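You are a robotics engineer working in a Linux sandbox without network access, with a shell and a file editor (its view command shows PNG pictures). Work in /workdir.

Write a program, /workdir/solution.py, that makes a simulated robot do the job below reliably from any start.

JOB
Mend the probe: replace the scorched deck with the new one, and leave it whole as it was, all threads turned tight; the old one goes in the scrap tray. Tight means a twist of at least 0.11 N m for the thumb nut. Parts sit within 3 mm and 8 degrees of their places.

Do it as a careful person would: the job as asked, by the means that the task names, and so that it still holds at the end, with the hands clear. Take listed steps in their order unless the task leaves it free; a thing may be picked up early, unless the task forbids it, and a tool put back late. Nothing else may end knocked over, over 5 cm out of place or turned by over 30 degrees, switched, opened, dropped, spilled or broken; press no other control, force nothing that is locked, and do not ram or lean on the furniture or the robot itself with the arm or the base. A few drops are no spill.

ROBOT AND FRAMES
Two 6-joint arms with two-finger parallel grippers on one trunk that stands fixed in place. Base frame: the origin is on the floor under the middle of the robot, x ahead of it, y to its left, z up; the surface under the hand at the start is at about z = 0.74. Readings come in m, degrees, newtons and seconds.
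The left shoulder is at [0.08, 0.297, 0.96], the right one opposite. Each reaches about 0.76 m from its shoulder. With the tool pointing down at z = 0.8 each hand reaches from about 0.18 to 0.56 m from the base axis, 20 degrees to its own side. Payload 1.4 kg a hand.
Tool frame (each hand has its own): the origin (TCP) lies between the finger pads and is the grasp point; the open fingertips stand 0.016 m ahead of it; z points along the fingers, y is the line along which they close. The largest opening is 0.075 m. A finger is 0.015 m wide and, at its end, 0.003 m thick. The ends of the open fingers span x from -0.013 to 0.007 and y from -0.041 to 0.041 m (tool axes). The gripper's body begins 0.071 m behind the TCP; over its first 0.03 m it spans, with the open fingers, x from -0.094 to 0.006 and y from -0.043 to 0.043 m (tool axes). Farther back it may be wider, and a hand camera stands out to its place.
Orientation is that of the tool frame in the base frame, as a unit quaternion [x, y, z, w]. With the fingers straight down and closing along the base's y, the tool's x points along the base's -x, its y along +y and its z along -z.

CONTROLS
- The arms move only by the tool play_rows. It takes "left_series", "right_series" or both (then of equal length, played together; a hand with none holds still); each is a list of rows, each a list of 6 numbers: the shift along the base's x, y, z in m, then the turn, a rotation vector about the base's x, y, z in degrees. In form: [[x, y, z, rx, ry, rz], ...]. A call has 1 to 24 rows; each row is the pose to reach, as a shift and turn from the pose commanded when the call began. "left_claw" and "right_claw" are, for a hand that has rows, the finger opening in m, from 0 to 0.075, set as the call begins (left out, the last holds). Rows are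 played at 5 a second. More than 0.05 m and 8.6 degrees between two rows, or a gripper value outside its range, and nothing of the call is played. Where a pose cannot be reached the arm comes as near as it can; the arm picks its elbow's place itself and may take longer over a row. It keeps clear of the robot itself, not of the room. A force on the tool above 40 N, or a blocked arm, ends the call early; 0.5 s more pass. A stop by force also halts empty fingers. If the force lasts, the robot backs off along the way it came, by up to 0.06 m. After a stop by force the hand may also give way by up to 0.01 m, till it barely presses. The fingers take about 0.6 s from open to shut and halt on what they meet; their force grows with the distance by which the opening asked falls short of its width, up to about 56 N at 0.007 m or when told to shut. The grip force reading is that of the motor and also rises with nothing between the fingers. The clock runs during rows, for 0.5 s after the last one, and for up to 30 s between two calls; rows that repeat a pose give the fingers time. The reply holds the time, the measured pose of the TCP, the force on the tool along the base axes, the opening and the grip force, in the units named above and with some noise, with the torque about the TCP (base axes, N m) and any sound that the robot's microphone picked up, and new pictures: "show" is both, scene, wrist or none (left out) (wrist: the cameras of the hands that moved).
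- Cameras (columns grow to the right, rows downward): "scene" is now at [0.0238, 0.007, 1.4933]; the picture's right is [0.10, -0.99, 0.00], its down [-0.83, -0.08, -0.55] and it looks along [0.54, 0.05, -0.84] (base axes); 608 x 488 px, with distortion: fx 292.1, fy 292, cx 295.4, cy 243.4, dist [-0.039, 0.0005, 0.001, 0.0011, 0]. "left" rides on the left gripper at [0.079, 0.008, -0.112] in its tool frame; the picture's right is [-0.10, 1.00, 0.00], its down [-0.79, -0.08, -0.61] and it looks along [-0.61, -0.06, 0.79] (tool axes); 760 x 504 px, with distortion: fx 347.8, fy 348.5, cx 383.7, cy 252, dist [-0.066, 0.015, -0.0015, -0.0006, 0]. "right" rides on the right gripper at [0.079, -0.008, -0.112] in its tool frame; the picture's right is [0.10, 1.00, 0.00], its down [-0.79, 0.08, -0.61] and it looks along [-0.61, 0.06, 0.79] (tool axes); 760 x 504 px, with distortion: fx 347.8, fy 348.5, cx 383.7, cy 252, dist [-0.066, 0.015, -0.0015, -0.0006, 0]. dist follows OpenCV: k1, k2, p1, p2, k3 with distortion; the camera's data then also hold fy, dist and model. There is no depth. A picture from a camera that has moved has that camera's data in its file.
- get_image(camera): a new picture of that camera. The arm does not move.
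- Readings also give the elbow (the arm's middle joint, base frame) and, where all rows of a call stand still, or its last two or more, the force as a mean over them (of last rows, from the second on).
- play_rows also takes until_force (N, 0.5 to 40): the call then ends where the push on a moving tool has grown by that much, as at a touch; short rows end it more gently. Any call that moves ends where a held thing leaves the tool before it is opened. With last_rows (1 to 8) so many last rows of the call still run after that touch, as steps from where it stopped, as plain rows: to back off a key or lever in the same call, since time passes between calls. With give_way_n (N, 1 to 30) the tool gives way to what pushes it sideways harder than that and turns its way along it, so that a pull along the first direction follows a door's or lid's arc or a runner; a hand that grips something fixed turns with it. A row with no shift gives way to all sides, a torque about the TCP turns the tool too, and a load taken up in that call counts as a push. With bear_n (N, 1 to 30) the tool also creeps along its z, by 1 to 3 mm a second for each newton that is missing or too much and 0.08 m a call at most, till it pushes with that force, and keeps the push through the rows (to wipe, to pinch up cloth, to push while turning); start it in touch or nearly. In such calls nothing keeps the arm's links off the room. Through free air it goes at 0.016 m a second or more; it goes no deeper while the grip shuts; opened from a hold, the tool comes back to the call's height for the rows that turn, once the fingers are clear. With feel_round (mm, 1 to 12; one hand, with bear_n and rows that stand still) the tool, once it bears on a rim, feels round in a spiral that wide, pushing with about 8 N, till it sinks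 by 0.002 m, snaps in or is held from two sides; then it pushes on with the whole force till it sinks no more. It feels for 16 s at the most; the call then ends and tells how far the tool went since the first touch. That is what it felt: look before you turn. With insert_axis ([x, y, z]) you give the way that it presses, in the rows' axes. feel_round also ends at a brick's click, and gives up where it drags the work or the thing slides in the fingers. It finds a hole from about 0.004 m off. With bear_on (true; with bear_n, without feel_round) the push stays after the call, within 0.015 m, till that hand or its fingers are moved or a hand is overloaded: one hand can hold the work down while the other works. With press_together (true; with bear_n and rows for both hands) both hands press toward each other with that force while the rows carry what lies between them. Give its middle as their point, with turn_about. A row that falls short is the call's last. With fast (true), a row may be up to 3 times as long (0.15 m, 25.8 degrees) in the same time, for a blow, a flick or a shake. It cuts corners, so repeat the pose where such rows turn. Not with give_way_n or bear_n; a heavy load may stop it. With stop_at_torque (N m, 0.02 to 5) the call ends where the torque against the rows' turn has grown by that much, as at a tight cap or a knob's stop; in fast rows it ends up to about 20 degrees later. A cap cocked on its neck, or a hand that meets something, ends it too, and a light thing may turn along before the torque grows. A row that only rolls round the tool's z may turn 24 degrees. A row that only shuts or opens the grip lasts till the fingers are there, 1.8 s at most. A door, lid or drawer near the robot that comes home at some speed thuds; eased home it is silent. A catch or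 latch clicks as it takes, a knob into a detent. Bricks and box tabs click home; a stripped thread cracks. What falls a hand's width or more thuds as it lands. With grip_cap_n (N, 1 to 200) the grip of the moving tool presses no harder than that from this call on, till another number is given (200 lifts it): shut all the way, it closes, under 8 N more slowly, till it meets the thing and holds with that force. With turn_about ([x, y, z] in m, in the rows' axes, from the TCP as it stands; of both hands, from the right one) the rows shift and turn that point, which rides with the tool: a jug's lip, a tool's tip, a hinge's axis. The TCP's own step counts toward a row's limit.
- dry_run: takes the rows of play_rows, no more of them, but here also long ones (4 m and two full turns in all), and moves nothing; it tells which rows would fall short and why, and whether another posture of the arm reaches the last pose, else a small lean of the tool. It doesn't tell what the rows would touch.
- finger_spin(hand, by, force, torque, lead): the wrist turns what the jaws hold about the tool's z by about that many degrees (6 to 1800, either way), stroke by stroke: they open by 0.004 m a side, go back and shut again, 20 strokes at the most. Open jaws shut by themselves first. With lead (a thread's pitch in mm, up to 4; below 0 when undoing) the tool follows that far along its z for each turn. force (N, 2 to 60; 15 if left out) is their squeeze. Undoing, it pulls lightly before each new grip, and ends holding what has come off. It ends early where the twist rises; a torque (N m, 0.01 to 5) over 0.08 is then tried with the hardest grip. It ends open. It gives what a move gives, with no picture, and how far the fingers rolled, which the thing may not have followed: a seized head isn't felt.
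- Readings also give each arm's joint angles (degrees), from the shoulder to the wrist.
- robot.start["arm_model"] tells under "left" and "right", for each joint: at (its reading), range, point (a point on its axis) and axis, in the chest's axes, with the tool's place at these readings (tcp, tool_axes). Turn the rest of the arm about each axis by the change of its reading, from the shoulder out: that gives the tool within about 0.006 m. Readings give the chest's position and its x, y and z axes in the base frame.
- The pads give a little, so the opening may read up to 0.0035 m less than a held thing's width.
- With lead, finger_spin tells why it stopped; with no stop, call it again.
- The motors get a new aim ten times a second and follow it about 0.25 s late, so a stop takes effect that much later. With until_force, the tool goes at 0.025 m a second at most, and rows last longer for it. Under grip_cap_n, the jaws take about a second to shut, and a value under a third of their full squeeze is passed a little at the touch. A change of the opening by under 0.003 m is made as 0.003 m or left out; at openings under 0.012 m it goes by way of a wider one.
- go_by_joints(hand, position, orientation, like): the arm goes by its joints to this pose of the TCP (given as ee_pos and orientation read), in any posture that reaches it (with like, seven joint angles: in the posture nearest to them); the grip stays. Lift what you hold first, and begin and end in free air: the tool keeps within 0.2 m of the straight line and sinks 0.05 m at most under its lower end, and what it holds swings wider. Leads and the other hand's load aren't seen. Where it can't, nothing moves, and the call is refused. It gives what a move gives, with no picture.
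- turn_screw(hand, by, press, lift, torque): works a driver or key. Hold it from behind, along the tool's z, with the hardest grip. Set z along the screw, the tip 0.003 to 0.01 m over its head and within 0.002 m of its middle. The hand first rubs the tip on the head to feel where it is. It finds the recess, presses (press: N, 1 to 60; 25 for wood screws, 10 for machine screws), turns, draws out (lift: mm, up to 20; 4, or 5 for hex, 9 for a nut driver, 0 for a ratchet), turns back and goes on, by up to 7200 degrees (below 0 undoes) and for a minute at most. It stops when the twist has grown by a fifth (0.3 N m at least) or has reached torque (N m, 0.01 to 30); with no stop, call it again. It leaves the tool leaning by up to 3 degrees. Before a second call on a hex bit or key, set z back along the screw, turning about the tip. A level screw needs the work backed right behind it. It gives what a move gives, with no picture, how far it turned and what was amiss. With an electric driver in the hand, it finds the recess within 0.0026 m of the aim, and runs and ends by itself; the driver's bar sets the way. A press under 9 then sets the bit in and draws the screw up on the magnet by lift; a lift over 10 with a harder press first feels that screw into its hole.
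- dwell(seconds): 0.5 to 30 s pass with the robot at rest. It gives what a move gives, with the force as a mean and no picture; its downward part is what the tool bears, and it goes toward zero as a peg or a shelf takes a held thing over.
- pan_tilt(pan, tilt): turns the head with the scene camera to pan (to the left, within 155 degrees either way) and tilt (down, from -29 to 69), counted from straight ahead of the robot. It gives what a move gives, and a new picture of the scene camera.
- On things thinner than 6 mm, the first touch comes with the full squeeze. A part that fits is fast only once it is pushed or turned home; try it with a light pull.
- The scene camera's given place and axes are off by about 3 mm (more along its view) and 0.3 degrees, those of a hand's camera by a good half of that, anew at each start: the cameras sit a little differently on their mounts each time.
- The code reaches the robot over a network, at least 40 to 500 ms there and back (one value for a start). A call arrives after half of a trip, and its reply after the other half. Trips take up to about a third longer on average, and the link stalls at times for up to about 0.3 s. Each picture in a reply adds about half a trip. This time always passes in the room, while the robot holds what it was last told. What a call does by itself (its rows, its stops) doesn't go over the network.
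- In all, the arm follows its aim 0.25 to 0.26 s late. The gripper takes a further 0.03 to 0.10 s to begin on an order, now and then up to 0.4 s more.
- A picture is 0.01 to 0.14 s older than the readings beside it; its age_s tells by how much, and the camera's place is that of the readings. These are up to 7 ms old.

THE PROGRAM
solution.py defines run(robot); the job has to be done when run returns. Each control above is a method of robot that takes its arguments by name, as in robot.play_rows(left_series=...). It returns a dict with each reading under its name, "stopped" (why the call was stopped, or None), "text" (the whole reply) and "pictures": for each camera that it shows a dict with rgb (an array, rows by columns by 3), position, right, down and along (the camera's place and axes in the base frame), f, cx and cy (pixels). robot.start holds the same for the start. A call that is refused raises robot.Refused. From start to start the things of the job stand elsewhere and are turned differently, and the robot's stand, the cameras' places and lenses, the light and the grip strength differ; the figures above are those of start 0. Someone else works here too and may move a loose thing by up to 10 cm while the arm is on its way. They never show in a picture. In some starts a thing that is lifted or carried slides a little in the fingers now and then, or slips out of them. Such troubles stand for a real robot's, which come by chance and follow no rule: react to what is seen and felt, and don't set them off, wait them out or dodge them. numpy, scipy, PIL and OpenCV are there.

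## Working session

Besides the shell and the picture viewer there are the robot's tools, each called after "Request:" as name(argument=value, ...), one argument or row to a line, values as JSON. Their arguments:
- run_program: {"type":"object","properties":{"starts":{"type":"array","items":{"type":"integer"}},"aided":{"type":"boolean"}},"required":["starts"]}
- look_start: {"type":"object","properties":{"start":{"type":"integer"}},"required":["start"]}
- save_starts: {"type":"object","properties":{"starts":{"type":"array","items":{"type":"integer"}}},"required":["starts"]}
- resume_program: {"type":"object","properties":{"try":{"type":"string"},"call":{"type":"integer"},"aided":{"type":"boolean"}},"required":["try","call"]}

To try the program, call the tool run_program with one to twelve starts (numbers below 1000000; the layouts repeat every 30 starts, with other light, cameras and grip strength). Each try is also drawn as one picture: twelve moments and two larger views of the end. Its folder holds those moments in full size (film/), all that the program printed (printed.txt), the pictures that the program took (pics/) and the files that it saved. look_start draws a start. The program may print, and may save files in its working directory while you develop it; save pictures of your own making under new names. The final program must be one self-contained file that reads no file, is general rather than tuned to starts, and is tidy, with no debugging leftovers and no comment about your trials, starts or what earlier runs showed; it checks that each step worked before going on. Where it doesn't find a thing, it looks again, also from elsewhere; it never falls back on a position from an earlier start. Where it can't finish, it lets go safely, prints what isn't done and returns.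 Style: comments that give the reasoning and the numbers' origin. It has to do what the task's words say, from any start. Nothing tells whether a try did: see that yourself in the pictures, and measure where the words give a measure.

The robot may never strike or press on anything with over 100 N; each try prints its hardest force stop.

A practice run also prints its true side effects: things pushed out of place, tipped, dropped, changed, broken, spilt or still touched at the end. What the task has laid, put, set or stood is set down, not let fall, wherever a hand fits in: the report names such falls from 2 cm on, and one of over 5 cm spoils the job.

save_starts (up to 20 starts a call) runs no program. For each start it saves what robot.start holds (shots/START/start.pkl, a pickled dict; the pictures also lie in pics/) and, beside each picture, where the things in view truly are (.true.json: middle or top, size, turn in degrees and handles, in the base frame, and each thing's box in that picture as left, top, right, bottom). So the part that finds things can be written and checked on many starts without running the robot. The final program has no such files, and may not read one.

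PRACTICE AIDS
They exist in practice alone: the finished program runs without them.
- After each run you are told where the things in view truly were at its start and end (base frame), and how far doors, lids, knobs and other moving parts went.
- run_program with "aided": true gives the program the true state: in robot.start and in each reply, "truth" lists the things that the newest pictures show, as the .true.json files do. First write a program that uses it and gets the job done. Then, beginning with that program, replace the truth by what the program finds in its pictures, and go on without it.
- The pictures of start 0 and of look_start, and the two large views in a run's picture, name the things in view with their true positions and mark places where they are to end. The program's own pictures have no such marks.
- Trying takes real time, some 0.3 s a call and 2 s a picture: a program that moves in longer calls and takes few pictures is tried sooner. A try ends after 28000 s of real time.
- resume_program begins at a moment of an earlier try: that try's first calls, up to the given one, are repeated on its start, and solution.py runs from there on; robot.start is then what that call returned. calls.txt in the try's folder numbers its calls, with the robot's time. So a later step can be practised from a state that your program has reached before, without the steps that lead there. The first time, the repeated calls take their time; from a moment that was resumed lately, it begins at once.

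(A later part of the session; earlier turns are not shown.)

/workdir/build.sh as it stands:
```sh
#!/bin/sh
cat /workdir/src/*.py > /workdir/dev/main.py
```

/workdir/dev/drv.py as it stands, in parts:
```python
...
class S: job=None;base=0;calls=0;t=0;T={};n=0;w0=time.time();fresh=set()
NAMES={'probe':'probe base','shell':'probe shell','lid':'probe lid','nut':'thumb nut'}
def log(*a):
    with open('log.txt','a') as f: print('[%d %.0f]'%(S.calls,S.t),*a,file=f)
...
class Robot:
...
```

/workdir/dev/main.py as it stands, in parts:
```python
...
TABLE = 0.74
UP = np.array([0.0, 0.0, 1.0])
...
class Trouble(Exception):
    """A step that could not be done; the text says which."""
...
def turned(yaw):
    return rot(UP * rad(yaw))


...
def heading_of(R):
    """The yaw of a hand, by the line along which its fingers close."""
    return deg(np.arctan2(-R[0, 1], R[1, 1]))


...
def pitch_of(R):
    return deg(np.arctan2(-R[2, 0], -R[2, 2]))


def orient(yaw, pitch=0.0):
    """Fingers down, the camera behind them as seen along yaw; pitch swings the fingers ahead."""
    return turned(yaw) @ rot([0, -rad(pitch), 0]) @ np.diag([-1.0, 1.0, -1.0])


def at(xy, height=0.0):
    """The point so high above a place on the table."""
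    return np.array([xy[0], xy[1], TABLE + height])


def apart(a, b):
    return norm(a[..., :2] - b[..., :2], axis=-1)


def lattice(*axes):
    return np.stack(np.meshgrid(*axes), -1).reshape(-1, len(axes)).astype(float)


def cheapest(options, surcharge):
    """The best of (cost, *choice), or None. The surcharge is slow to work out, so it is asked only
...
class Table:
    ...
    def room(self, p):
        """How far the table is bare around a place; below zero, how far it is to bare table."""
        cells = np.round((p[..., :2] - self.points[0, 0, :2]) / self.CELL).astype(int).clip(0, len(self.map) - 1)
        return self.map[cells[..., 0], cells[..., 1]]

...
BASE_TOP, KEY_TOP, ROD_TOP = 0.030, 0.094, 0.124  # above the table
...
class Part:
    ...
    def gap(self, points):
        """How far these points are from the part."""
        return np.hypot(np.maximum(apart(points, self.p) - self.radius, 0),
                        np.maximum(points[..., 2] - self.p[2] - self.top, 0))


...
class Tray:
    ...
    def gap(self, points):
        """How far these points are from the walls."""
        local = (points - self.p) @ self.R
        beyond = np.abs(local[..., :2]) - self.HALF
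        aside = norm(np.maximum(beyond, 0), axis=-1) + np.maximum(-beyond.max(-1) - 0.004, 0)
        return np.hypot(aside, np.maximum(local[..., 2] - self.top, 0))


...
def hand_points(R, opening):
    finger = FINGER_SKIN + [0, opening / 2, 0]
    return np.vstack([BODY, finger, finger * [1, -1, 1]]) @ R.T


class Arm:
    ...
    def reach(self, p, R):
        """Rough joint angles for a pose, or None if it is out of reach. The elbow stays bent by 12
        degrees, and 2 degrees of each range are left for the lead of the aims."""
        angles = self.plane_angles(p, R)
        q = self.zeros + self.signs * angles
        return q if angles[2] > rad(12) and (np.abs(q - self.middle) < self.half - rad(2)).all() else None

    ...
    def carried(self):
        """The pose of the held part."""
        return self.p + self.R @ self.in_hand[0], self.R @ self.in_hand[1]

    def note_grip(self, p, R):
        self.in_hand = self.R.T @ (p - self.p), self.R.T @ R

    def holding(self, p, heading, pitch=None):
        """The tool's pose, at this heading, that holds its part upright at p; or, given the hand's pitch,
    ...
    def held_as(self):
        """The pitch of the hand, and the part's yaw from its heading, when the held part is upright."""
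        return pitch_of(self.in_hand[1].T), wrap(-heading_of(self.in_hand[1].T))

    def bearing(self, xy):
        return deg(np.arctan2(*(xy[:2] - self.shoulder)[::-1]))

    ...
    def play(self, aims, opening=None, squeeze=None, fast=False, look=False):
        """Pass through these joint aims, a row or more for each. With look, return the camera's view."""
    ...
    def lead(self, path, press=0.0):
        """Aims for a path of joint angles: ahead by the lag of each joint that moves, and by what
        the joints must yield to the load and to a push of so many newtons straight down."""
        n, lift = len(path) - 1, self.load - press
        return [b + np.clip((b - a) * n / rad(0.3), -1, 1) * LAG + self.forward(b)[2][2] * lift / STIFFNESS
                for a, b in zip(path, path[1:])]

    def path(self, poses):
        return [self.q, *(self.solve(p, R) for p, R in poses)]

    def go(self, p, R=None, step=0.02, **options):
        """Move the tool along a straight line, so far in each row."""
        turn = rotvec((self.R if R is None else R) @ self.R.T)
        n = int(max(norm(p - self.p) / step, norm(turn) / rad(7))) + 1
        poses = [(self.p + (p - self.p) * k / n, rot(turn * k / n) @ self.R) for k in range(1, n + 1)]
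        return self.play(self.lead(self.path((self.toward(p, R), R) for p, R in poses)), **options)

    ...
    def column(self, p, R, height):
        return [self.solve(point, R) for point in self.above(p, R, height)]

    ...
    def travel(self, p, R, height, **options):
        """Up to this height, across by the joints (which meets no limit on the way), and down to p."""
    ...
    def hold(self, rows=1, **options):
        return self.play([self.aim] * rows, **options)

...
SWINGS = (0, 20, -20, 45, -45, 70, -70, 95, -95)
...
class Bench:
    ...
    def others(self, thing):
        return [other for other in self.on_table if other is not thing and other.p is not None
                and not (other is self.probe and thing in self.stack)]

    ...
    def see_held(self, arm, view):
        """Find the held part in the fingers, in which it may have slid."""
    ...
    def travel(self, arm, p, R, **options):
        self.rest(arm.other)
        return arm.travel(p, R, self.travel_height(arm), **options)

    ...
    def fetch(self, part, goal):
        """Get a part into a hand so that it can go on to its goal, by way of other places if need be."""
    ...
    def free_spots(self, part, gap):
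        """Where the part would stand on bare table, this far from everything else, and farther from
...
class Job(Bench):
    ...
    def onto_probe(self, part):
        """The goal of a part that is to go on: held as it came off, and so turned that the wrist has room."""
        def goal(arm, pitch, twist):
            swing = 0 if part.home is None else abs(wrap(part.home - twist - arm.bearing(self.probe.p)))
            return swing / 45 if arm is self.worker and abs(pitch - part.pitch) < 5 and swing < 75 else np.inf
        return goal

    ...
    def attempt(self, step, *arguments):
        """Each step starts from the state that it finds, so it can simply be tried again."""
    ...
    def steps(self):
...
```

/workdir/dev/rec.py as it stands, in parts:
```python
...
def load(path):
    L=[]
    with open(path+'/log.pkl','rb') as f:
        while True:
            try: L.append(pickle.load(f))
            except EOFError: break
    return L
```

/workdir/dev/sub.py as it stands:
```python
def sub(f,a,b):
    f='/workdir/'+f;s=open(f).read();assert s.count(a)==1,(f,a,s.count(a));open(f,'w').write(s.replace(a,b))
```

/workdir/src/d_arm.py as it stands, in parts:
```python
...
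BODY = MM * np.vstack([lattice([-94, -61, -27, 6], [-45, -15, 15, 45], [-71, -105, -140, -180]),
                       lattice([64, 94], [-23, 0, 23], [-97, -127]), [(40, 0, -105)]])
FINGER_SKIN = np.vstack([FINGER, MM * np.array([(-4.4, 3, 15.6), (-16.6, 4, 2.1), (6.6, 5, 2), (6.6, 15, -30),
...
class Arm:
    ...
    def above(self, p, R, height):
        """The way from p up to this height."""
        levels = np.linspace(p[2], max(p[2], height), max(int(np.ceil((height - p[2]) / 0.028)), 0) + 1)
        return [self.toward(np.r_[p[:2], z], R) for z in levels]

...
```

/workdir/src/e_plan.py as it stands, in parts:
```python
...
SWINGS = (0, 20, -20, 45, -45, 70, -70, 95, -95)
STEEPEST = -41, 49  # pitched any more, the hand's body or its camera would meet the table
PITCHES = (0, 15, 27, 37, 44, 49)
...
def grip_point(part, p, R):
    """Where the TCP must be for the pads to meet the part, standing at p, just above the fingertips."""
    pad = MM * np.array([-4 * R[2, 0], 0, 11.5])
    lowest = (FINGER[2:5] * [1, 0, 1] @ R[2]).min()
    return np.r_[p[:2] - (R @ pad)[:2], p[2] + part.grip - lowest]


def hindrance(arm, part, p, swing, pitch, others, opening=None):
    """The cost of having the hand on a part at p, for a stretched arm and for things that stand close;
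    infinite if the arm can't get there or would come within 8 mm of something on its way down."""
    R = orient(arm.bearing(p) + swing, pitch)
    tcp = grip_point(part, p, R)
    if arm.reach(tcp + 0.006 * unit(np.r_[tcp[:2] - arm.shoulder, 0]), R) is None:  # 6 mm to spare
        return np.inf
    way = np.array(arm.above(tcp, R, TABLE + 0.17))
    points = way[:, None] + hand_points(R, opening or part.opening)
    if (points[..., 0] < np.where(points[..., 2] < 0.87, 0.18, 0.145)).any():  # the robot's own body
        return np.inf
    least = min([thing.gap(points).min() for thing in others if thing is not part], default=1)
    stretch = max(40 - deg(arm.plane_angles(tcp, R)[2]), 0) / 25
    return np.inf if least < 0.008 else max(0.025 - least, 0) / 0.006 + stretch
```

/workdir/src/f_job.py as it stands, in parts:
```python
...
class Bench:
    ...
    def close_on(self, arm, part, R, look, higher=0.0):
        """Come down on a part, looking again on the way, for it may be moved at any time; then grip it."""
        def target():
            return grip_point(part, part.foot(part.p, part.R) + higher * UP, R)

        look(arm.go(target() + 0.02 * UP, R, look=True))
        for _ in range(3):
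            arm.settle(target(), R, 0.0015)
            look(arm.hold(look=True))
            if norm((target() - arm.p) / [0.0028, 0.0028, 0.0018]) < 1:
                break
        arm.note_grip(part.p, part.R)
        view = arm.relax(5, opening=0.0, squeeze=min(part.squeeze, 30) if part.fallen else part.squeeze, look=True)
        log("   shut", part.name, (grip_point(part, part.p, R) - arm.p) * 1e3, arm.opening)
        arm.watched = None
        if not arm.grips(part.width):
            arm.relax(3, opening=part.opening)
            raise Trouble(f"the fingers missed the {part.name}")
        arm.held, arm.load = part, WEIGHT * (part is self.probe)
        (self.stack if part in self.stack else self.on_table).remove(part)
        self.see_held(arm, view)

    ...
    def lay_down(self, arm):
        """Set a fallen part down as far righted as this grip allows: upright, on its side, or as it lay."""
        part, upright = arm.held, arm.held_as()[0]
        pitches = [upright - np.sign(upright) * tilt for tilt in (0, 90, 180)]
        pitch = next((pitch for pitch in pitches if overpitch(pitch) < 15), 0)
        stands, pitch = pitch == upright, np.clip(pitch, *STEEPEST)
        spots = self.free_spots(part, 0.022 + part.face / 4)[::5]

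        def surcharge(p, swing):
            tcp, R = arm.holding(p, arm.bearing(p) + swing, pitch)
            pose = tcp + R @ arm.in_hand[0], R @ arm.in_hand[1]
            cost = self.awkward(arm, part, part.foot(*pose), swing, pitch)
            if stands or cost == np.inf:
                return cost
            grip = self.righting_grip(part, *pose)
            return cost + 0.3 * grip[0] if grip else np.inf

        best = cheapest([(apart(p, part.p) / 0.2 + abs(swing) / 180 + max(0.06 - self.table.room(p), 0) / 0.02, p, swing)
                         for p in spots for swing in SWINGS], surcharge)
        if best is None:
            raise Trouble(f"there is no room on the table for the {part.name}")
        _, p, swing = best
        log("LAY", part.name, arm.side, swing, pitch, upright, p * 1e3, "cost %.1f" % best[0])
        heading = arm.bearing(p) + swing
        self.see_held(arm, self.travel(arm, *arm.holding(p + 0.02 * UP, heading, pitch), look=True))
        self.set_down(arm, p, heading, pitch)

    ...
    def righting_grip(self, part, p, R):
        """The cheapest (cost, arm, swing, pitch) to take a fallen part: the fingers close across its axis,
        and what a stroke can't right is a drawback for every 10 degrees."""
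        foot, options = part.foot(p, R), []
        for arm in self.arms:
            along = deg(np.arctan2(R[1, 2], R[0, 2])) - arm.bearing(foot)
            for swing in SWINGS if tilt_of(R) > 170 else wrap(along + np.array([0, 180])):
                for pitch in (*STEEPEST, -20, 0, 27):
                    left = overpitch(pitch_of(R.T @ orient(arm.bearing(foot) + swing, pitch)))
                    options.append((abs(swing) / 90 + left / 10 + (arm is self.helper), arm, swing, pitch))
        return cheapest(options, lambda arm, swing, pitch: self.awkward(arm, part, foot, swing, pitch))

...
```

View /workdir/pics/m.png

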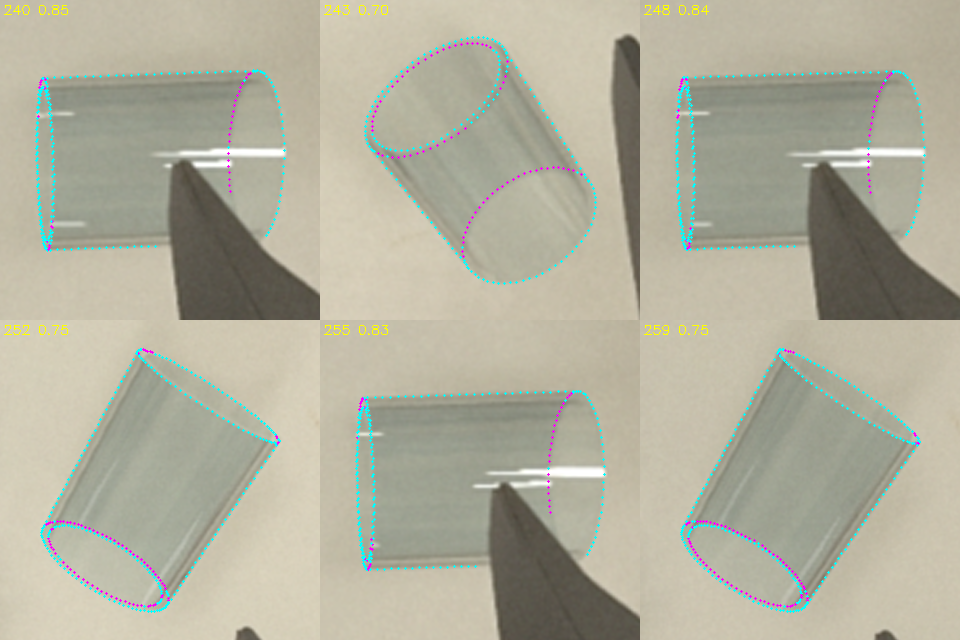

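```bash
cd /workdir && cat > dev/fall.py <<'E'
"""practice only: lets parts fall on purpose to exercise the recovery"""
from drv import *
import drv
def let_go(job,arm):
    part=arm.held
    arm.hold(3,opening=0.075);arm.play(arm.lead(arm.column(arm.p,arm.R,arm.p[2]+0.08)) );arm.hold(5,opening=0.0)
def drop(job,part,height,tilt,rng):
    log('DROPTEST',part.name,height,tilt)
    need=min(44,max(0,tilt-60))
    arm=job.fetch(part,lambda a,pitch,tw:0 if pitch>=need-3 and a is job.worker else np.inf)
    pitch=arm.held_as()[0]-tilt
    spots=job.free_spots(part,0.07);spots=spots[(job.table.room(spots)>0.09)]
    opts=[(apart(p,job.probe.p)/.2+rng.random(),p,sw) for p in spots[::3] for sw in SWINGS]
    def sur(p,sw):
        t,R=arm.holding(p+height*UP,arm.bearing(p)+sw,pitch)
        return 0 if arm.reach(t,R) is not None and arm.reach(t+.03*UP,R) is not None and min(o.gap(t+hand_points(R,.075)).min() for o in job.others(part))>.02 and (t+hand_points(R,.075))[:,0].min()>.18 else np.inf
    _,p,sw=cheapest(opts,sur)
    job.travel(arm,*arm.holding(p+height*UP,arm.bearing(p)+sw,pitch))
    keep=arm.carried();let_go(job,arm);arm.note_grip(*keep)
def over_rod(job,part,height,off,rng):
    log('DROPTEST rod',part.name,height,off)
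    arm=job.fetch(part,job.onto_probe(part));heading=arm.bearing(job.probe.p)
    p=at(job.probe.p,ROD_TOP+height)+turned(rng.random()*360)[0]*off
    job.see_held(arm,job.travel(arm,*arm.holding(p,heading),look=True))
    keep=arm.carried();arm.hold(4,opening=0.075);arm.go(arm.p+.02*UP);arm.hold(5,opening=0.0);arm.note_grip(*keep)
def trial(job,fn,*a):
    state=[0]
    def step():
        if not state[0]:
            fn(job,*a);state[0]=1;raise Trouble('dropped on purpose')
    t=S.t
    try: job.attempt(step);r='ok'
    except Trouble as e: r='FAILED %s'%e
    part=a[0];T=S.T.get(NAMES.get(part.name,part.name),{})
    log('RESULT',part.name,a[1:3],r,'tilt',T.get('tilt'),'in stack',part in job.stack,'%.0fs'%(S.t-t));print('RESULT',part.name,a[1:3],r,T.get('tilt'))
    return r=='ok'
def test(robot,plan):
    import builtins
    M.print=lambda *a:None
    robot=Robot(robot);job=S.job=Job(robot);n=int(os.getcwd().split('start')[-1]);rng=np.random.default_rng(n)
    P={p.name.split()[0]:p for p in (job.new,job.old,job.shell,job.lid,job.nut,job.probe,*job.decks)}
    plan=plan[n]
    try:
        for k,(task,*step) in enumerate(job.steps()):
            for kind,name,a,b in plan.get(k,[]):
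                if not trial(job,{'drop':drop,'rod':over_rod}[kind],P[name],a,b,rng): return
                if kind=='rod' and P[name] in job.stack: job.attempt(job.remove,P[name])
            if k>=max(plan): break
            log('STEP',k,task);job.attempt(*step)
    except Exception: log(traceback.format_exc());print(traceback.format_exc()[-600:])
E
cat > solution.py <<'E'
import sys; sys.path.insert(0,'/workdir/dev'); import fall
def run(robot): fall.test(robot,{
 22:{6:[('drop','new',.02,112),('drop','new',.003,90),('drop','new',.08,112),('drop','probe',.01,50)]},
 23:{6:[('drop','probe',.01,50),('drop','new',.02,112)],7:[('drop','nut',.003,88),('drop','nut',.1,60)],9:[('drop','shell',.01,60),('drop','lid',.003,90)]}})
E
./build.sh
```

```text
(no output)
```

Request:
run_program(
  starts=[22,23],
  aided=true,
)

```text
start 22: the program ran to its end; ended at 195 s after 81 calls; force stops 0; side effects: probe sensor is still touched; picture: runs/030_start22/film.png
truly, at the start (base frame, m): probe base middle [0.542, 0.239, 0.802], turned -20.0 degrees; new deck middle [0.456, 0.063, 0.749], turned 37.0 degrees; camera deck middle [0.542, 0.239, 0.797], turned -20.0 degrees; compass deck middle [0.542, 0.239, 0.815], turned -20.0 degrees; radio deck middle [0.542, 0.239, 0.833], turned -20.0 degrees; probe shell middle [0.542, 0.239, 0.806], turned -20.0 degrees; probe lid middle [0.542, 0.239, 0.847], turned -20.0 degrees; thumb nut middle [0.542, 0.239, 0.859], turned -20.0 degrees; scorched deck middle [0.542, 0.239, 0.779], turned -20.0 degrees; scrap tray top [0.65, -0.04, 0.744], turned -90.0 degrees; main spar middle [0.64, 0.447, 0.759], turned 0.0 degrees; rear spar middle [0.64, 0.483, 0.758], turned 0.0 degrees; scrap tray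 middle [0.65, -0.04, 0.752], turned -90.0 degrees
truly, at the end (base frame, m): probe base middle [0.355, 0.276, 0.802], turned -19.0 degrees; new deck middle [0.416, 0.157, 0.762], turned -155.0 degrees; camera deck middle [0.355, 0.276, 0.797], turned -19.0 degrees; compass deck middle [0.355, 0.276, 0.815], turned -19.0 degrees; radio deck middle [0.355, 0.276, 0.833], turned -19.0 degrees; probe shell middle [0.355, 0.276, 0.806], turned -19.0 degrees; probe lid middle [0.355, 0.276, 0.847], turned -19.0 degrees; thumb nut middle [0.355, 0.276, 0.859], turned -19.0 degrees; scorched deck middle [0.355, 0.276, 0.779], turned -19.0 degrees; scrap tray top [0.65, -0.04, 0.744], turned -90.0 degrees; scrap tray middle [0.65, -0.04, 0.752], turned -90.0 degrees; main spar middle [0.64, 0.447, 0.759], turned 0.0 degrees; rear spar middle [0.64, 0.483, 0.758], turned 0.0 degrees; spar rest middle [0.64, 0.465, 0.747], turned 0.0 degrees; servo rib middle [0.568, 0.544, 0.761], turned -90.0 degrees; leaflet middle [0.857, 0.063, 0.873], turned -92.0 degrees
RESULT new deck (0.02, 112) FAILED something lies where the new deck was to go 1

start 23: the program ran to its end; ended at 157 s after 97 calls; force stops 0; side effects: probe nut is still touched; picture: runs/030_start23/film.png
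truly, at the start (base frame, m): probe base middle [0.405, 0.195, 0.802], turned -71.0 degrees; new deck middle [0.509, 0.053, 0.749], turned 18.0 degrees; camera deck middle [0.405, 0.195, 0.797], turned -71.0 degrees; compass deck middle [0.405, 0.195, 0.815], turned -71.0 degrees; radio deck middle [0.405, 0.195, 0.833], turned -71.0 degrees; probe shell middle [0.405, 0.195, 0.806], turned -71.0 degrees; probe lid middle [0.405, 0.195, 0.847], turned -71.0 degrees; thumb nut middle [0.405, 0.195, 0.859], turned -71.0 degrees; scorched deck middle [0.405, 0.195, 0.779], turned -71.0 degrees; scrap tray top [0.452, 0.331, 0.744], turned 78.0 degrees; scrap tray middle [0.452, 0.331, 0.752], turned 78.0 degrees; main spar middle [0.54, 0.547, 0.759], turned 0.0 degrees; rear spar middle [0.54, 0.583, 0.758], turned 0.0 degrees; spar rest middle [0.54, 0.565, 0.747], turned 0.0 degrees; servo rib middle [0.468, 0.644, 0.761], turned -90.0 degrees; wing rib middle [0.467, 0.697, 0.76], turned -90.0 degrees
truly, at the end (base frame, m): probe base middle [0.305, 0.16, 0.802], turned -71.0 degrees; new deck middle [0.296, 0.053, 0.749], turned 8.0 degrees; camera deck middle [0.305, 0.16, 0.797], turned -71.0 degrees; compass deck middle [0.305, 0.16, 0.815], turned -71.0 degrees; radio deck middle [0.305, 0.16, 0.833], turned -71.0 degrees; probe shell middle [0.305, 0.16, 0.806], turned -71.0 degrees; probe lid middle [0.305, 0.16, 0.847], turned -71.0 degrees; thumb nut middle [0.305, 0.16, 0.859], turned -71.0 degrees; scorched deck middle [0.305, 0.16, 0.779], turned -71.0 degrees; scrap tray top [0.452, 0.331, 0.744], turned 78.0 degrees; scrap tray middle [0.452, 0.331, 0.752], turned 78.0 degrees; leaflet middle [0.691, 0.165, 0.873], turned -95.0 degrees
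RESULT probe (0.01, 50) FAILED [0.31 0.37 0.98] is out of the left arm's reach 0
```

```bash
cd /workdir && for r in 22 23; do awk '/DROPTEST/,0' runs/030_start$r/log.txt | cut -c1-150 | head -42; echo; done; grep -A3 CARRY runs/030_start22/log.txt | cut -c1-150
```

```text
[22 50] DROPTEST new deck 0.02 112
[22 50] PICK new deck left 0 44 [453.37  62.05 740.  ] cost 2.2
[23 55]     #12 locate new deck [451.9  59.6 740.8] d [-1.5 -2.5  0.8] tilt 0.4 yaw 0 good 0.99 share 1.00 | true err [-4. -3.  1.] yaw -37 tilt 0
[23 55]     #13 keyed new deck [451.8  59.6 740.9] d [-1.5 -2.4  0.9] tilt 0.5 yaw 129 good 0.97 share 1.00 | true err [-4. -3.  1.] yaw 92 tilt 0
[23 55] PICK new deck left 0 44 [451.67  59.85 740.55] cost 2.2
[25 59]     #14 locate new deck [452.1  60.2 740.6] d [0.4 0.3 0.1] tilt 0.3 yaw 0 good 0.99 share 1.00 | true err [-4. -3.  1.] yaw -37 tilt 0
[25 59]     #15 keyed new deck [452.   60.2 740.7] d [0.4 0.3 0.1] tilt 0.4 yaw 129 good 0.96 share 1.00 | true err [-4. -3.  1.] yaw 92 tilt 0
[26 60]     #16 locate new deck [452.2  60.3 740.8] d [ 0.2 -0.1  0.3] tilt 0.3 yaw 129 good 0.95 share 1.00 | true err [-4. -3.  1.] yaw 92 tilt 0
[26 60]     #17 keyed new deck [452.2  60.3 740.8] d [ 0.2 -0.1  0.3] tilt 0.3 yaw 128 good 0.90 share 1.00 | true err [-4. -3.  1.] yaw 91 tilt 0
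[28 63]     #18 locate new deck [452.6  60.5 740.7] d [0.3 0.2 0. ] tilt 0.2 yaw 128 good 0.88 share 1.00 | true err [-3. -3.  1.] yaw 91 tilt 0
[28 63]     #19 keyed new deck [452.5  60.5 740.7] d [0.3 0.2 0. ] tilt 0.2 yaw 127 good 0.84 share 1.00 | true err [-3. -3.  1.] yaw 90 tilt 0
[29 65]    shut new deck [1.11 0.03 0.1 ] 0.0488
[29 65]     #20 held new deck [452.4  59.9 740.9] d [-0.3 -0.5 -0. ] tilt 0.1 yaw 127 good 0.81 share 0.78 | true err [-4. -2.  1.] yaw 90 tilt 0
[35 83] TROUBLE dropped on purpose
[39 91]     #21 locate new deck [356.9 485.2 745.3] d [ 21.3 -33.4   5.3] tilt 0.4 yaw -0 good 0.83 share 1.00 
[39 91]     #22 fallen new deck [356.1 484.8 757.2] d [ 20.5 -33.8  17.2] tilt 179.3 yaw 38 good 0.95 share 1.00 
[39 91]    merits 0.33 0.95
[39 91] RIGHT new deck left 20 49 [356.09 484.87 745.16] [-0.01  0.01 -1.  ] cost 9.3
[40 96]     #23 locate new deck [356.6 484.  737.7] d [  0.4  -0.8 -19.5] tilt 0.1 yaw 38 good 0.38 share 1.00 
[40 96]     #24 fallen new deck [356.7 484.3 757.5] d [ 0.6 -0.5  0.4] tilt 179.3 yaw 38 good 0.96 share 1.00 
[40 96]    merits 0.38 0.96
[41 97]     #25 locate new deck [357.7 484.9 737.1] d [  1.    0.7 -20.5] tilt 0.5 yaw 0 good 0.41 share 1.00 
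[41 97]     #26 fallen new deck [357.1 484.1 757.5] d [ 0.4 -0.2 -0.1] tilt 179.3 yaw 38 good 0.97 share 1.00 
[41 97]    merits 0.41 0.97
[44 102]     #27 locate new deck [357.2 484.4 747.7] d [ 0.2  0.3 -9.8] tilt 0.7 yaw 38 good 0.89 share 1.00 
[44 102]     #28 fallen new deck [357.3 484.3 757.7] d [0.2 0.2 0.2] tilt 179.3 yaw 38 good 0.95 share 1.00 
[44 102]    merits 0.39 0.95
[45 104]    shut new deck [ 1.18  0.71 12.41] 0.0491
[45 104]     #29 held new deck [356.9 484.3 757.7] d [-0.4  0.  -0. ] tilt 179.3 yaw 38 good 0.98 share 0.70 | true err [-6.  2. 18.] yaw -18 tilt 180
[45 104] LAY new deck left 45 -41.0 -131.45960416099936 [305. 500. 740.] cost 0.7
[47 112]     #30 held new deck [305.5 505.6 784.7] d [0.  0.1 0.2] tilt 90.8 yaw -3 good 0.96 share 0.70 | true err [-8. 10. 28.] yaw -169 tilt 90
[48 113]    down [-0.7   0.12  0.9 ] [-2.7 -3.9  4.5]
[50 116]     #31 locate new deck [319.4 510.5 743.9] d [ 14.6   5.2 -22. ] tilt 0.2 yaw -0 good 0.40 share 0.91 | true err [-1. 16. 12.] yaw -174 tilt
[50 116]     #32 fallen new deck [307.  506.3 768.4] d [2.2 1.  2.5] tilt 90.5 yaw -4 good 0.72 share 1.00 | true err [-13.  11.  36.] yaw -178 tilt 9
[50 116]    merits 0.40 0.72
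[50 116] RIGHT new deck left 44.55143961426009 49 [306.48 501.33 761.4 ] [-0.11 -0.99 -0.01] cost 0.5
[53 124]     #33 locate new deck [316.  511.9 736.8] d [  9.    5.6 -31.6] tilt 0.8 yaw -0 good 0.30 share 1.00 | true err [-4. 17.  5.] yaw -174 tilt
[53 124]     #34 fallen new deck [313.3 506.7 765.3] d [ 6.3  0.4 -3.2] tilt 90.1 yaw -5 good 0.95 share 1.00 | true err [-7. 12. 33.] yaw -179 tilt 9
[53 124]    merits 0.30 0.95
[54 126]     #35 locate new deck [314.7 511.7 741.2] d [  1.4   5.  -24. ] tilt 0.7 yaw 0 good 0.27 share 1.00 | true err [-5. 17.  9.] yaw -174 tilt 
[54 126]     #36 fallen new deck [314.  506.4 765.4] d [ 0.7 -0.3  0.1] tilt 90.0 yaw -6 good 0.93 share 1.00 | true err [-6. 11. 33.] yaw -180 tilt 9
[54 126]    merits 0.27 0.93

[36 73] DROPTEST probe 0.01 50
[36 73] PICK probe left 0 0 [319.77 155.25 739.79] cost 0.0
[38 76]     #25 locate probe [321.3 156.4 739.6] d [ 1.5  1.2 -0.2] tilt 0.1 yaw 0 good 0.88 share 1.00 | true err [10. -1. -0.] yaw 71 tilt 0
[39 78]     #26 locate probe [321.2 156.5 739.8] d [-0.1  0.1  0.2] tilt 0.1 yaw 0 good 0.92 share 0.93 | true err [10. -1. -0.] yaw 71 tilt 0
[41 80]     #27 locate probe [320.8 155.8 739.8] d [-0.3 -0.6 -0. ] tilt 0.0 yaw 0 good 0.91 share 0.88 | true err [10. -1. -0.] yaw 71 tilt 0
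[42 82]    shut probe [-0.21 -0.53  0.88] 0.0228
[42 82]     #28 held probe [320.7 155.9 740. ] d [0.2 0.2 0.2] tilt 0.2 yaw 0 good 0.93 share 0.89 | true err [10. -1.  0.] yaw 71 tilt 0
[42 82] TROUBLE [0.31 0.37 0.98] is out of the left arm's reach
[45 86]     #29 held probe [315.8 157.9 750.4] d [-0. -0.  0.] tilt 0.9 yaw -0 good 0.95 share 0.89 | true err [ 8. -1.  1.] yaw 71 tilt 1
[46 87]    down [-0.39 -0.07  0.11] [ 2.9 -1.9  3.4]
[48 90]     #30 locate probe [318.7 156.  740.3] d [-1.2  0.3  0.1] tilt 0.1 yaw -0 good 0.93 share 0.98 | true err [ 9. -1.  0.] yaw 71 tilt 0
[48 90] DROPTEST probe 0.01 50
[48 90] PICK probe left 0 0 [318.77 155.99 740.24] cost 0.0
[49 91]     #31 locate probe [318.9 156.1 740.3] d [0.1 0.2 0.1] tilt 0.2 yaw -0 good 0.90 share 1.00 | true err [ 9. -1.  0.] yaw 71 tilt 0
[50 92]     #32 locate probe [319.6 155.7 739.7] d [ 0.8 -0.4 -0.6] tilt 0.1 yaw -0 good 0.91 share 0.93 | true err [10. -1. -0.] yaw 71 tilt 0
[52 95]     #33 locate probe [319.8 155.4 739.9] d [ 0.2 -0.2  0.2] tilt 0.1 yaw -0 good 0.92 share 0.87 | true err [10. -2. -0.] yaw 71 tilt 0
[53 97]    shut probe [ 0.73 -0.55  0.67] 0.0228
[53 97]     #34 held probe [319.6 155.4 740. ] d [-0.2  0.1  0.2] tilt 0.1 yaw -0 good 0.92 share 0.89 | true err [10. -2. -0.] yaw 71 tilt 0
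[53 97] TROUBLE [0.31 0.37 0.98] is out of the left arm's reach
[56 101]     #35 held probe [315.4 157.9 751.1] d [-0.   0.2  0. ] tilt 0.8 yaw 0 good 0.94 share 0.89 | true err [ 7. -1.  1.] yaw 71 tilt 1
[57 102]    down [-1.39  0.47 -0.27] [-1.3  1.1  3.1]
[59 105]     #36 locate probe [317.6 157.  740.2] d [-0.3  1.   0.5] tilt 0.1 yaw -0 good 0.91 share 0.99 | true err [ 9. -1.  0.] yaw 71 tilt 0
[59 105] DROPTEST probe 0.01 50
[59 105] PICK probe left 0 0 [317.57 156.98 740.22] cost 0.0
[60 106]     #37 locate probe [318.  157.2 740.1] d [ 0.4  0.3 -0.1] tilt 0.1 yaw -0 good 0.89 share 1.00 | true err [ 9. -1.  0.] yaw 71 tilt 0
[61 107]     #38 locate probe [318.7 157.1 739.7] d [ 0.6 -0.1 -0.4] tilt 0.1 yaw -0 good 0.91 share 0.93 | true err [10. -1. -0.] yaw 71 tilt 0
[63 110]     #39 locate probe [318.5 157.1 739.8] d [-0.1 -0.   0.1] tilt 0.1 yaw -0 good 0.91 share 0.88 | true err [10. -1. -0.] yaw 71 tilt 0
[64 112]    shut probe [ 0.18 -0.09  0.95] 0.0228
[64 112]     #40 held probe [318.5 157.  740.1] d [-0.3  0.2  0.1] tilt 0.0 yaw 0 good 0.89 share 0.89 | true err [ 9. -1.  0.] yaw 71 tilt 0
[64 112] TROUBLE [0.31 0.37 0.98] is out of the left arm's reach
[67 116]     #41 held probe [314.4 159.3 751.2] d [-0.   0.2  0. ] tilt 0.9 yaw -0 good 0.94 share 0.89 | true err [8. 0. 1.] yaw 71 tilt 1
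[68 117]    down [-0.96  0.04  0.08] [0.1 1.2 3.5]
[70 120]     #42 locate probe [316.2 157.4 740.1] d [-0.7 -0.   0. ] tilt 0.1 yaw -0 good 0.93 share 0.99 | true err [ 8. -2.  0.] yaw 71 tilt 0
[70 120] DROPTEST probe 0.01 50
[70 120] PICK probe left 0 0 [316.18 157.38 740.1 ] cost 0.0
[71 121]     #43 locate probe [316.4 157.8 740.3] d [0.3 0.4 0.2] tilt 0.2 yaw -0 good 0.89 share 1.00 | true err [ 8. -1.  0.] yaw 71 tilt 0
[72 122]     #44 locate probe [317.3 157.2 739.8] d [ 0.8 -0.6 -0.5] tilt 0.0 yaw -0 good 0.92 share 0.92 | true err [ 9. -2. -0.] yaw 71 tilt 0
[74 125]     #45 locate probe [316.9 157.2 739.8] d [-0.4  0.   0.1] tilt 0.0 yaw -0 good 0.89 share 0.88 | true err [ 9. -2. -0.] yaw 71 tilt 0
[75 127]    shut probe [ 0.72 -0.07  0.22] 0.0228
[75 127]     #46 held probe [316.4 157.2 740.2] d [ 0.3 -0.2  0.4] tilt 0.1 yaw -0 good 0.90 share 0.89 | true err [ 9. -2.  0.] yaw 71 tilt 0
[75 127] TROUBLE [0.31 0.37 0.98] is out of the left arm's reach
[78 130]     #47 held probe [312.3 159.7 751.2] d [-0.   0.1  0. ] tilt 0.9 yaw -0 good 0.91 share 0.89 | true err [ 7. -0.  1.] yaw 71 tilt 1

[10 19] CARRY [350. 275. 740.] -7.365442308692918 [0.   0.   0.02]
[11 21]     #5 held probe [539.  239.4 760.1] d [-0.1  0.1  0. ] tilt 0.3 yaw -0 good 0.93 share 0.91 | true err [-4.  0.  2.] yaw 20 tilt 0
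[12 24]     #6 held probe [349.  276.2 758.5] d [ 0.  -0.1 -0. ] tilt 0.4 yaw 0 good 0.91 share 0.91 | true err [-5.  0.  1.] yaw 19 tilt 0
[13 25]    down [ 0.1  -0.03 -1.11] [ 0.5 -0.1  2.4]
```

```bash
cd /workdir && awk '/#36 fallen/,0' runs/030_start22/log.txt | grep -v "locate new" | cut -c1-150 | head -32; python3 - <<'E'
import sys;sys.path.insert(0,'/workdir/dev')
from drv import *
class R: start=pickle.load(open('/workdir/shots/0/start.pkl','rb'));Refused=Exception
j=Job(R);a=j.worker
for pitch in (-41,):
  for z in (.015,.05,.1,.17,.21,.25):
    print('z',z,*('%d:'%sw+''.join('#' if a.reach(at(a.shoulder+[d,0],z),orient(sw,pitch)) is not None else '.' for d in np.arange(.1,.55,.02)) for sw in (0,45,70,95)))
E
```

```text
[54 126]     #36 fallen new deck [314.  506.4 765.4] d [ 0.7 -0.3  0.1] tilt 90.0 yaw -6 good 0.93 share 1.00 | true err [-6. 11. 33.] yaw -180 tilt 9
[54 126]    merits 0.27 0.93
[58 132]     #38 fallen new deck [314.3 506.5 765.6] d [0.3 0.1 0.3] tilt 90.1 yaw -6 good 1.00 share 1.00 | true err [-6. 12. 34.] yaw -180 tilt 90
[58 132]    merits 0.27 1.00
[59 134]    shut new deck [0.11 4.94 6.61] 0.0488
[59 134]     #39 held new deck [314.8 506.2 765.5] d [-0.5 -0.8 -0.3] tilt 90.1 yaw -6 good 0.80 share 0.86 | true err [-6. 12. 33.] yaw -179 tilt 90
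[59 134] LAY new deck left 45 -41.0 -41.12358357779186 [305. 500. 740.] cost 0.3
[62 142]     #40 held new deck [305.2 503.5 758.9] d [0.  0.3 0.7] tilt 0.9 yaw -82 good 0.82 share 0.86 | true err [-9.  2.  2.] yaw 36 tilt 1
[63 144]    down [ 0.98  2.81 12.64] [-3.5 -1.9  7.9]
[63 144] TROUBLE something lies where the new deck was to go
[65 148] LAY new deck left -20 -41.0 -41.42605469136992 [275. 410. 740.] cost 0.6
[66 153]     #41 held new deck [276.1 409.3 760.4] d [ 0.  -0.  -0.1] tilt 0.7 yaw -159 good 0.83 share 0.86 | true err [-7.  1.  1.] yaw 36 tilt 1
[67 155]    down [ 1.32 -0.17 12.29] [-2.9 -3.1  8.2]
[67 155] TROUBLE something lies where the new deck was to go
[69 158] LAY new deck left 70 -41.0 -41.50592757748502 [380. 425. 740.] cost 0.9
[70 164]     #42 held new deck [378.3 425.6 759.9] d [-0. -0. -0.] tilt 0.7 yaw -75 good 0.82 share 0.86 | true err [-7.  1.  1.] yaw 37 tilt 0
[71 165]    down [ 0.43  1.45 12.73] [-5.9 -2.2  8.5]
[71 165] TROUBLE something lies where the new deck was to go
[73 169] LAY new deck left -95 -41.0 -41.44228847249529 [515. 335. 740.] cost 1.3
[75 179]     #43 held new deck [514.5 334.7 759.5] d [ 0. -0.  0.] tilt 1.1 yaw 104 good 0.82 share 0.86 | true err [-5. -0.  2.] yaw 37 tilt 1
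[76 180]    down [ 2.1  -0.58 11.29] [-4.1  1.2  5.8]
[76 180] TROUBLE something lies where the new deck was to go
[78 184] LAY new deck left 70 -41.0 -41.510441203868716 [410. 155. 740.] cost 1.4
[80 194]     #44 held new deck [409.7 155.4 760. ] d [0. 0. 0.] tilt 0.5 yaw -118 good 0.81 share 0.86 | true err [-6. -3.  2.] yaw 37 tilt 1
[81 195]    down [ 0.52  0.   12.48] [-6.1  1.5  9.3]
[81 195] TROUBLE something lies where the new deck was to go
[81 195] RESULT new deck (0.02, 112) FAILED something lies where the new deck was to go tilt 1 in stack False 145s
z 0.015 0:##########............. 45:#############.......... 70:#################...... 95:#####################..
z 0.05 0:##########............. 45:############........... 70:################....... 95:#####################..
z 0.1 0:########............... 45:###########............ 70:###############........ 95:#####################..
z 0.17 0:####................... 45:#######................ 70:############........... 95:####################...
z 0.21 0:....................... 45:....................... 70:########............... 95:##################.....
z 0.25 0:....................... 45:....................... 70:....................... 95:.....###########.......
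```

```bash
cd /workdir && python3 - <<'E'
import sys;sys.path.insert(0,'/workdir/dev')
from drv import *
f=open('runs/030_start22/calls.pkl','rb');C={}
while True:
    try: c=pickle.load(f);C[c[0]]=c
    except EOFError: break
for n in (62,63,66,67,70,71,75,76,80,81):
    r=C[n][3];R=Rotation.from_quat(r['left_orientation']).as_matrix();H=turned(heading_of(R))
    print(n,'pitch %.1f'%pitch_of(R),np.array(r['left_ee_pos'])*1e3,np.array(r['left_force'])@H,np.array(r['left_ft_torque'])@H)
E
ls runs/030_start22/film
```

```text
62 pitch -39.9 [306.8 514.3 765.5] [ 1.72 -0.78 -1.2 ] [0.03 0.06 0.04]
63 pitch -39.9 [307.6 513.7 759.4] [-2.35  3.22  7.9 ] [-0.04 -0.86  0.16]
66 pitch -40.3 [288.6 412.  767.1] [-2.37 -0.69  0.4 ] [-0.01  0.04  0.01]
67 pitch -41.0 [288.8 412.4 759.2] [-3.17 -2.83  8.2 ] [ 0.22 -0.85 -0.1 ]
70 pitch -40.1 [379.  435.9 766.9] [-1.44  2.17 -0.2 ] [ 0.02  0.01 -0.04]
71 pitch -40.5 [381.  436.7 759.9] [-2.26  5.88  8.5 ] [-0.21 -0.9   0.3 ]
75 pitch -40.4 [520.1 320.8 769. ] [-0.7  -2.63  0.8 ] [-0.02 -0.    0.06]
76 pitch -41.0 [522.6 320.4 760.9] [-1.   -4.15  5.8 ] [-0.26 -0.61  0.03]
80 pitch -40.3 [417.3 162.1 767. ] [-0.13  1.98  1.2 ] [ 0.05  0.02 -0.01]
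81 pitch -40.6 [418.  161.7 759.7] [-3.2  5.4  9.3] [-0.26 -0.82  0.29]
00_0s.png
01_14s.png
02_27s.png
03_48s.png
04_62s.png
05_73s.png
06_91s.png
07_104s.png
08_124s.png
09_153s.png
10_175s.png
11_195s.png
```

View /workdir/runs/030_start22/film.png

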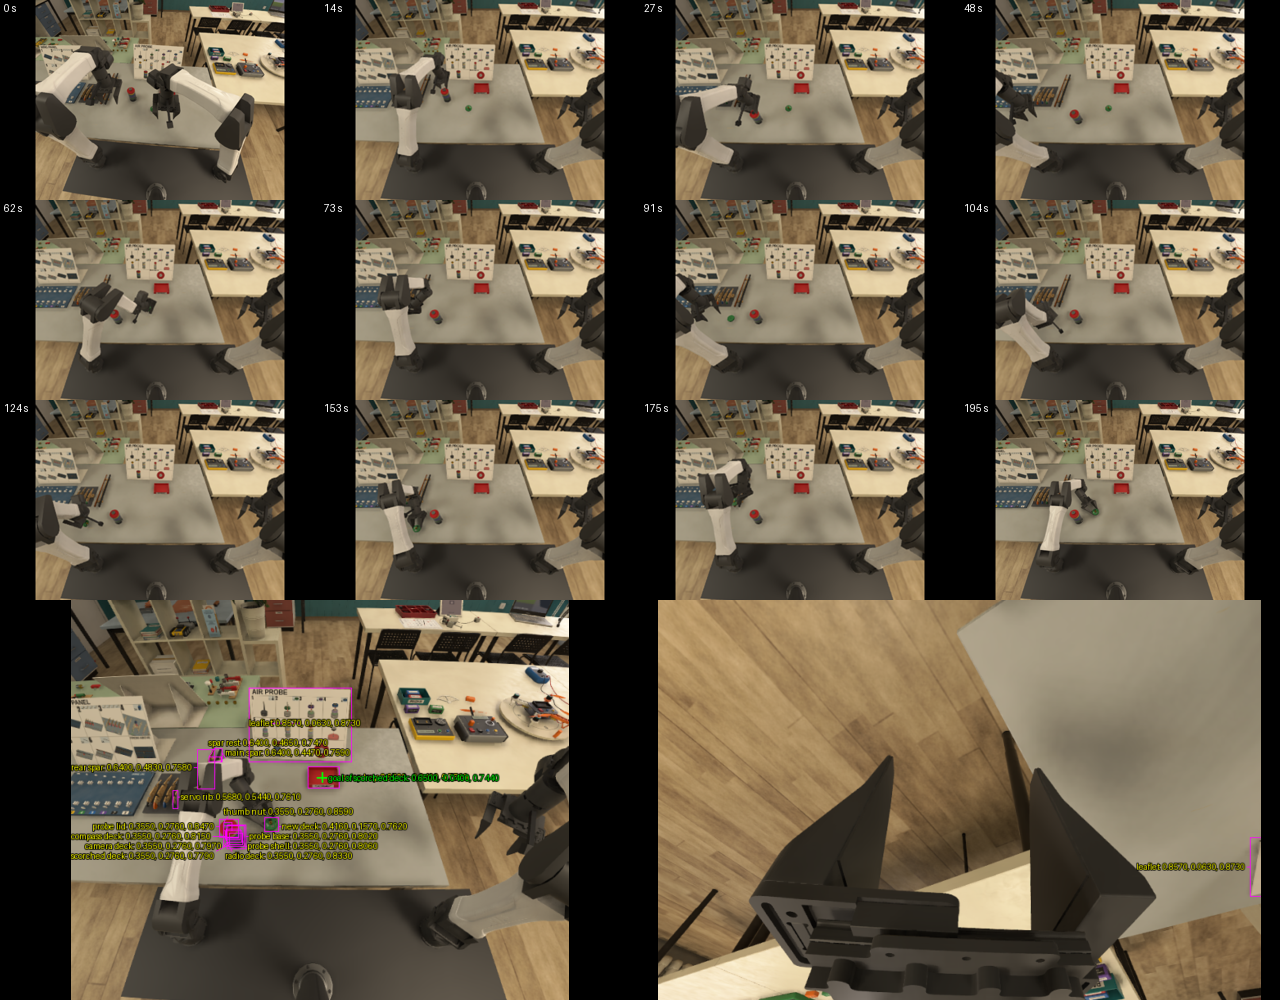

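```bash
cd /workdir && PYTHONPATH=dev python3 - <<'E'
from sub import sub
sub('src/d_arm.py','''                       lattice([64, 94], [-23, 0, 23], [-97, -127]), [(40, 0, -105)]])''','''                       lattice([-95, -70], [-45, -15, 15, 45], [-51]),
                       lattice([64, 94], [-23, 0, 23], [-97, -127]), [(40, 0, -105)]])''')
sub('src/e_plan.py','STEEPEST = -41, 49  #','STEEPEST = np.array([-32, 49])  #')
sub('src/e_plan.py','''    way = np.array(arm.above(tcp, R, TABLE + 0.17))
''','''    way = np.array(arm.above(tcp, R, TABLE + 0.17 + part.fallen * (0.01 + part.face / 2)))
    if arm.reach(way[-1], R) is None:
        return np.inf
''')
sub('src/f_job.py','''        stands, pitch = pitch == upright, np.clip(pitch, *STEEPEST)
''','''        stands = pitch == upright
        pitch = np.clip(pitch, *STEEPEST + (0 if stands else [-9, 7]))  # on its rim a deck is held 20 mm higher
''')
sub('src/f_job.py','(*STEEPEST, -20, 0, 27)','(*STEEPEST, 0, 27)')
sub('src/f_job.py','(grip_point(part, part.p, R) - arm.p) * 1e3, arm.opening)','(target() - arm.p) * 1e3, arm.opening)')
sub('dev/fall.py','''    job.travel(arm,*arm.holding(p+height*UP,arm.bearing(p)+sw,pitch))
''','''    job.travel(arm,*arm.holding(p+(height+.05)*UP,arm.bearing(p)+sw,max(pitch,-20)))
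    arm.go(*arm.holding(p+(height+.02)*UP,arm.bearing(p)+sw,pitch));arm.go(*arm.holding(p+height*UP,arm.bearing(p)+sw,pitch))
''')
sub('dev/fall.py','''min(o.gap(t+hand''','''(t+hand_points(R,.075))[:,2].min()>TABLE and min(o.gap(t+hand''')
sub('dev/fall.py','''    part=arm.held
    arm.hold(3''','''    part=arm.held;arm.load=0
    arm.hold(3''')
E
cat > solution.py <<'E'
import sys; sys.path.insert(0,'/workdir/dev'); import fall
def run(robot): fall.test(robot,{
 22:{6:[('drop','new',.04,108),('drop','new',.003,85),('drop','new',.08,108),('drop','probe',.01,42)]},
 23:{6:[('drop','probe',.01,42),('drop','new',.04,108)],7:[('drop','nut',.01,80),('drop','nut',.1,60)],9:[('drop','shell',.01,50),('drop','lid',.003,86)]}})
E
./build.sh
```

```text
(no output)
```

Request:
run_program(
  starts=[22,23],
  aided=true,
)

```text
start 22: the program ran to its end; ended at 205 s after 100 calls; force stops 0; side effects: probe sensor is still touched; picture: runs/031_start22/film.png
truly, at the start (base frame, m): probe base middle [0.542, 0.239, 0.802], turned -20.0 degrees; new deck middle [0.456, 0.063, 0.749], turned 37.0 degrees; camera deck middle [0.542, 0.239, 0.797], turned -20.0 degrees; compass deck middle [0.542, 0.239, 0.815], turned -20.0 degrees; radio deck middle [0.542, 0.239, 0.833], turned -20.0 degrees; probe shell middle [0.542, 0.239, 0.806], turned -20.0 degrees; probe lid middle [0.542, 0.239, 0.847], turned -20.0 degrees; thumb nut middle [0.542, 0.239, 0.859], turned -20.0 degrees; scorched deck middle [0.542, 0.239, 0.779], turned -20.0 degrees; scrap tray top [0.65, -0.04, 0.744], turned -90.0 degrees; main spar middle [0.64, 0.447, 0.759], turned 0.0 degrees; rear spar middle [0.64, 0.483, 0.758], turned 0.0 degrees; scrap tray middle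 [0.65, -0.04, 0.752], turned -90.0 degrees
truly, at the end (base frame, m): probe base middle [0.355, 0.275, 0.802], turned -20.0 degrees; new deck middle [0.361, 0.457, 0.749], turned 39.0 degrees; camera deck middle [0.355, 0.275, 0.797], turned -20.0 degrees; compass deck middle [0.355, 0.275, 0.815], turned -20.0 degrees; radio deck middle [0.355, 0.275, 0.833], turned -20.0 degrees; probe shell middle [0.355, 0.275, 0.806], turned -20.0 degrees; probe lid middle [0.355, 0.275, 0.847], turned -20.0 degrees; thumb nut middle [0.355, 0.275, 0.859], turned -20.0 degrees; scorched deck middle [0.355, 0.275, 0.779], turned -20.0 degrees; scrap tray top [0.65, -0.04, 0.744], turned -90.0 degrees; servo rib middle [0.568, 0.544, 0.761], turned -90.0 degrees; wing rib middle [0.567, 0.597, 0.76], turned -90.0 degrees; rear spar middle [0.64, 0.483, 0.758], turned 0.0 degrees; rib holder middle [0.572, 0.605, 0.748], turned -90.0 degrees; main spar middle [0.64, 0.447, 0.759], turned 0.0 degrees; wing rib middle [0.572, 0.634, 0.762], turned -90.0 degrees
RESULT new deck (0.04, 108) ok 0
ial(job,{'drop':drop,'rod':over_rod}[kind],P[name],a,b,rng): return
           ~~~~~^^^^^^^^^^^^^^^^^^^^^^^^^^^^^^^^^^^^^^^^^^^^^^^^^^^^^^^^
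  File "/workdir/dev/fall.py", line 33, in trial
    try: job.attempt(step);r='ok'
         ~~~~~~~~~~~^^^^^^
  File "/workdir/dev/main.py", line 1801, in attempt
    return step(*arguments)
  File "/workdir/dev/fall.py", line 31, in step
    fn(job,*a);state[0]=1;raise Trouble('dropped on purpose')
    ~~^^^^^^^^
  File "/workdir/dev/fall.py", line 17, in drop
    _,p,sw=cheapest(opts,sur)
    ^^^^^^
TypeError: cannot unpack non-iterable NoneType object

start 23: the program ran to its end; ended at 156 s after 97 calls; force stops 0; side effects: probe nut is still touched; picture: runs/031_start23/film.png
truly, at the start (base frame, m): probe base middle [0.405, 0.195, 0.802], turned -71.0 degrees; new deck middle [0.509, 0.053, 0.749], turned 18.0 degrees; camera deck middle [0.405, 0.195, 0.797], turned -71.0 degrees; compass deck middle [0.405, 0.195, 0.815], turned -71.0 degrees; radio deck middle [0.405, 0.195, 0.833], turned -71.0 degrees; probe shell middle [0.405, 0.195, 0.806], turned -71.0 degrees; probe lid middle [0.405, 0.195, 0.847], turned -71.0 degrees; thumb nut middle [0.405, 0.195, 0.859], turned -71.0 degrees; scorched deck middle [0.405, 0.195, 0.779], turned -71.0 degrees; scrap tray top [0.452, 0.331, 0.744], turned 78.0 degrees; scrap tray middle [0.452, 0.331, 0.752], turned 78.0 degrees; main spar middle [0.54, 0.547, 0.759], turned 0.0 degrees; rear spar middle [0.54, 0.583, 0.758], turned 0.0 degrees; spar rest middle [0.54, 0.565, 0.747], turned 0.0 degrees; servo rib middle [0.468, 0.644, 0.761], turned -90.0 degrees; wing rib middle [0.467, 0.697, 0.76], turned -90.0 degrees
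truly, at the end (base frame, m): probe base middle [0.303, 0.158, 0.802], turned -71.0 degrees; new deck middle [0.309, 0.036, 0.749], turned 0.0 degrees; camera deck middle [0.303, 0.158, 0.797], turned -71.0 degrees; compass deck middle [0.303, 0.158, 0.815], turned -71.0 degrees; radio deck middle [0.303, 0.158, 0.833], turned -71.0 degrees; probe shell middle [0.303, 0.158, 0.806], turned -71.0 degrees; probe lid middle [0.303, 0.158, 0.847], turned -71.0 degrees; thumb nut middle [0.303, 0.158, 0.859], turned -71.0 degrees; scorched deck middle [0.303, 0.158, 0.779], turned -71.0 degrees; scrap tray top [0.452, 0.331, 0.744], turned 78.0 degrees; scrap tray middle [0.452, 0.331, 0.752], turned 78.0 degrees; leaflet middle [0.691, 0.165, 0.873], turned -95.0 degrees
RESULT probe (0.01, 42) FAILED [0.3  0.37 1.03] is out of the left arm's reach 0
```

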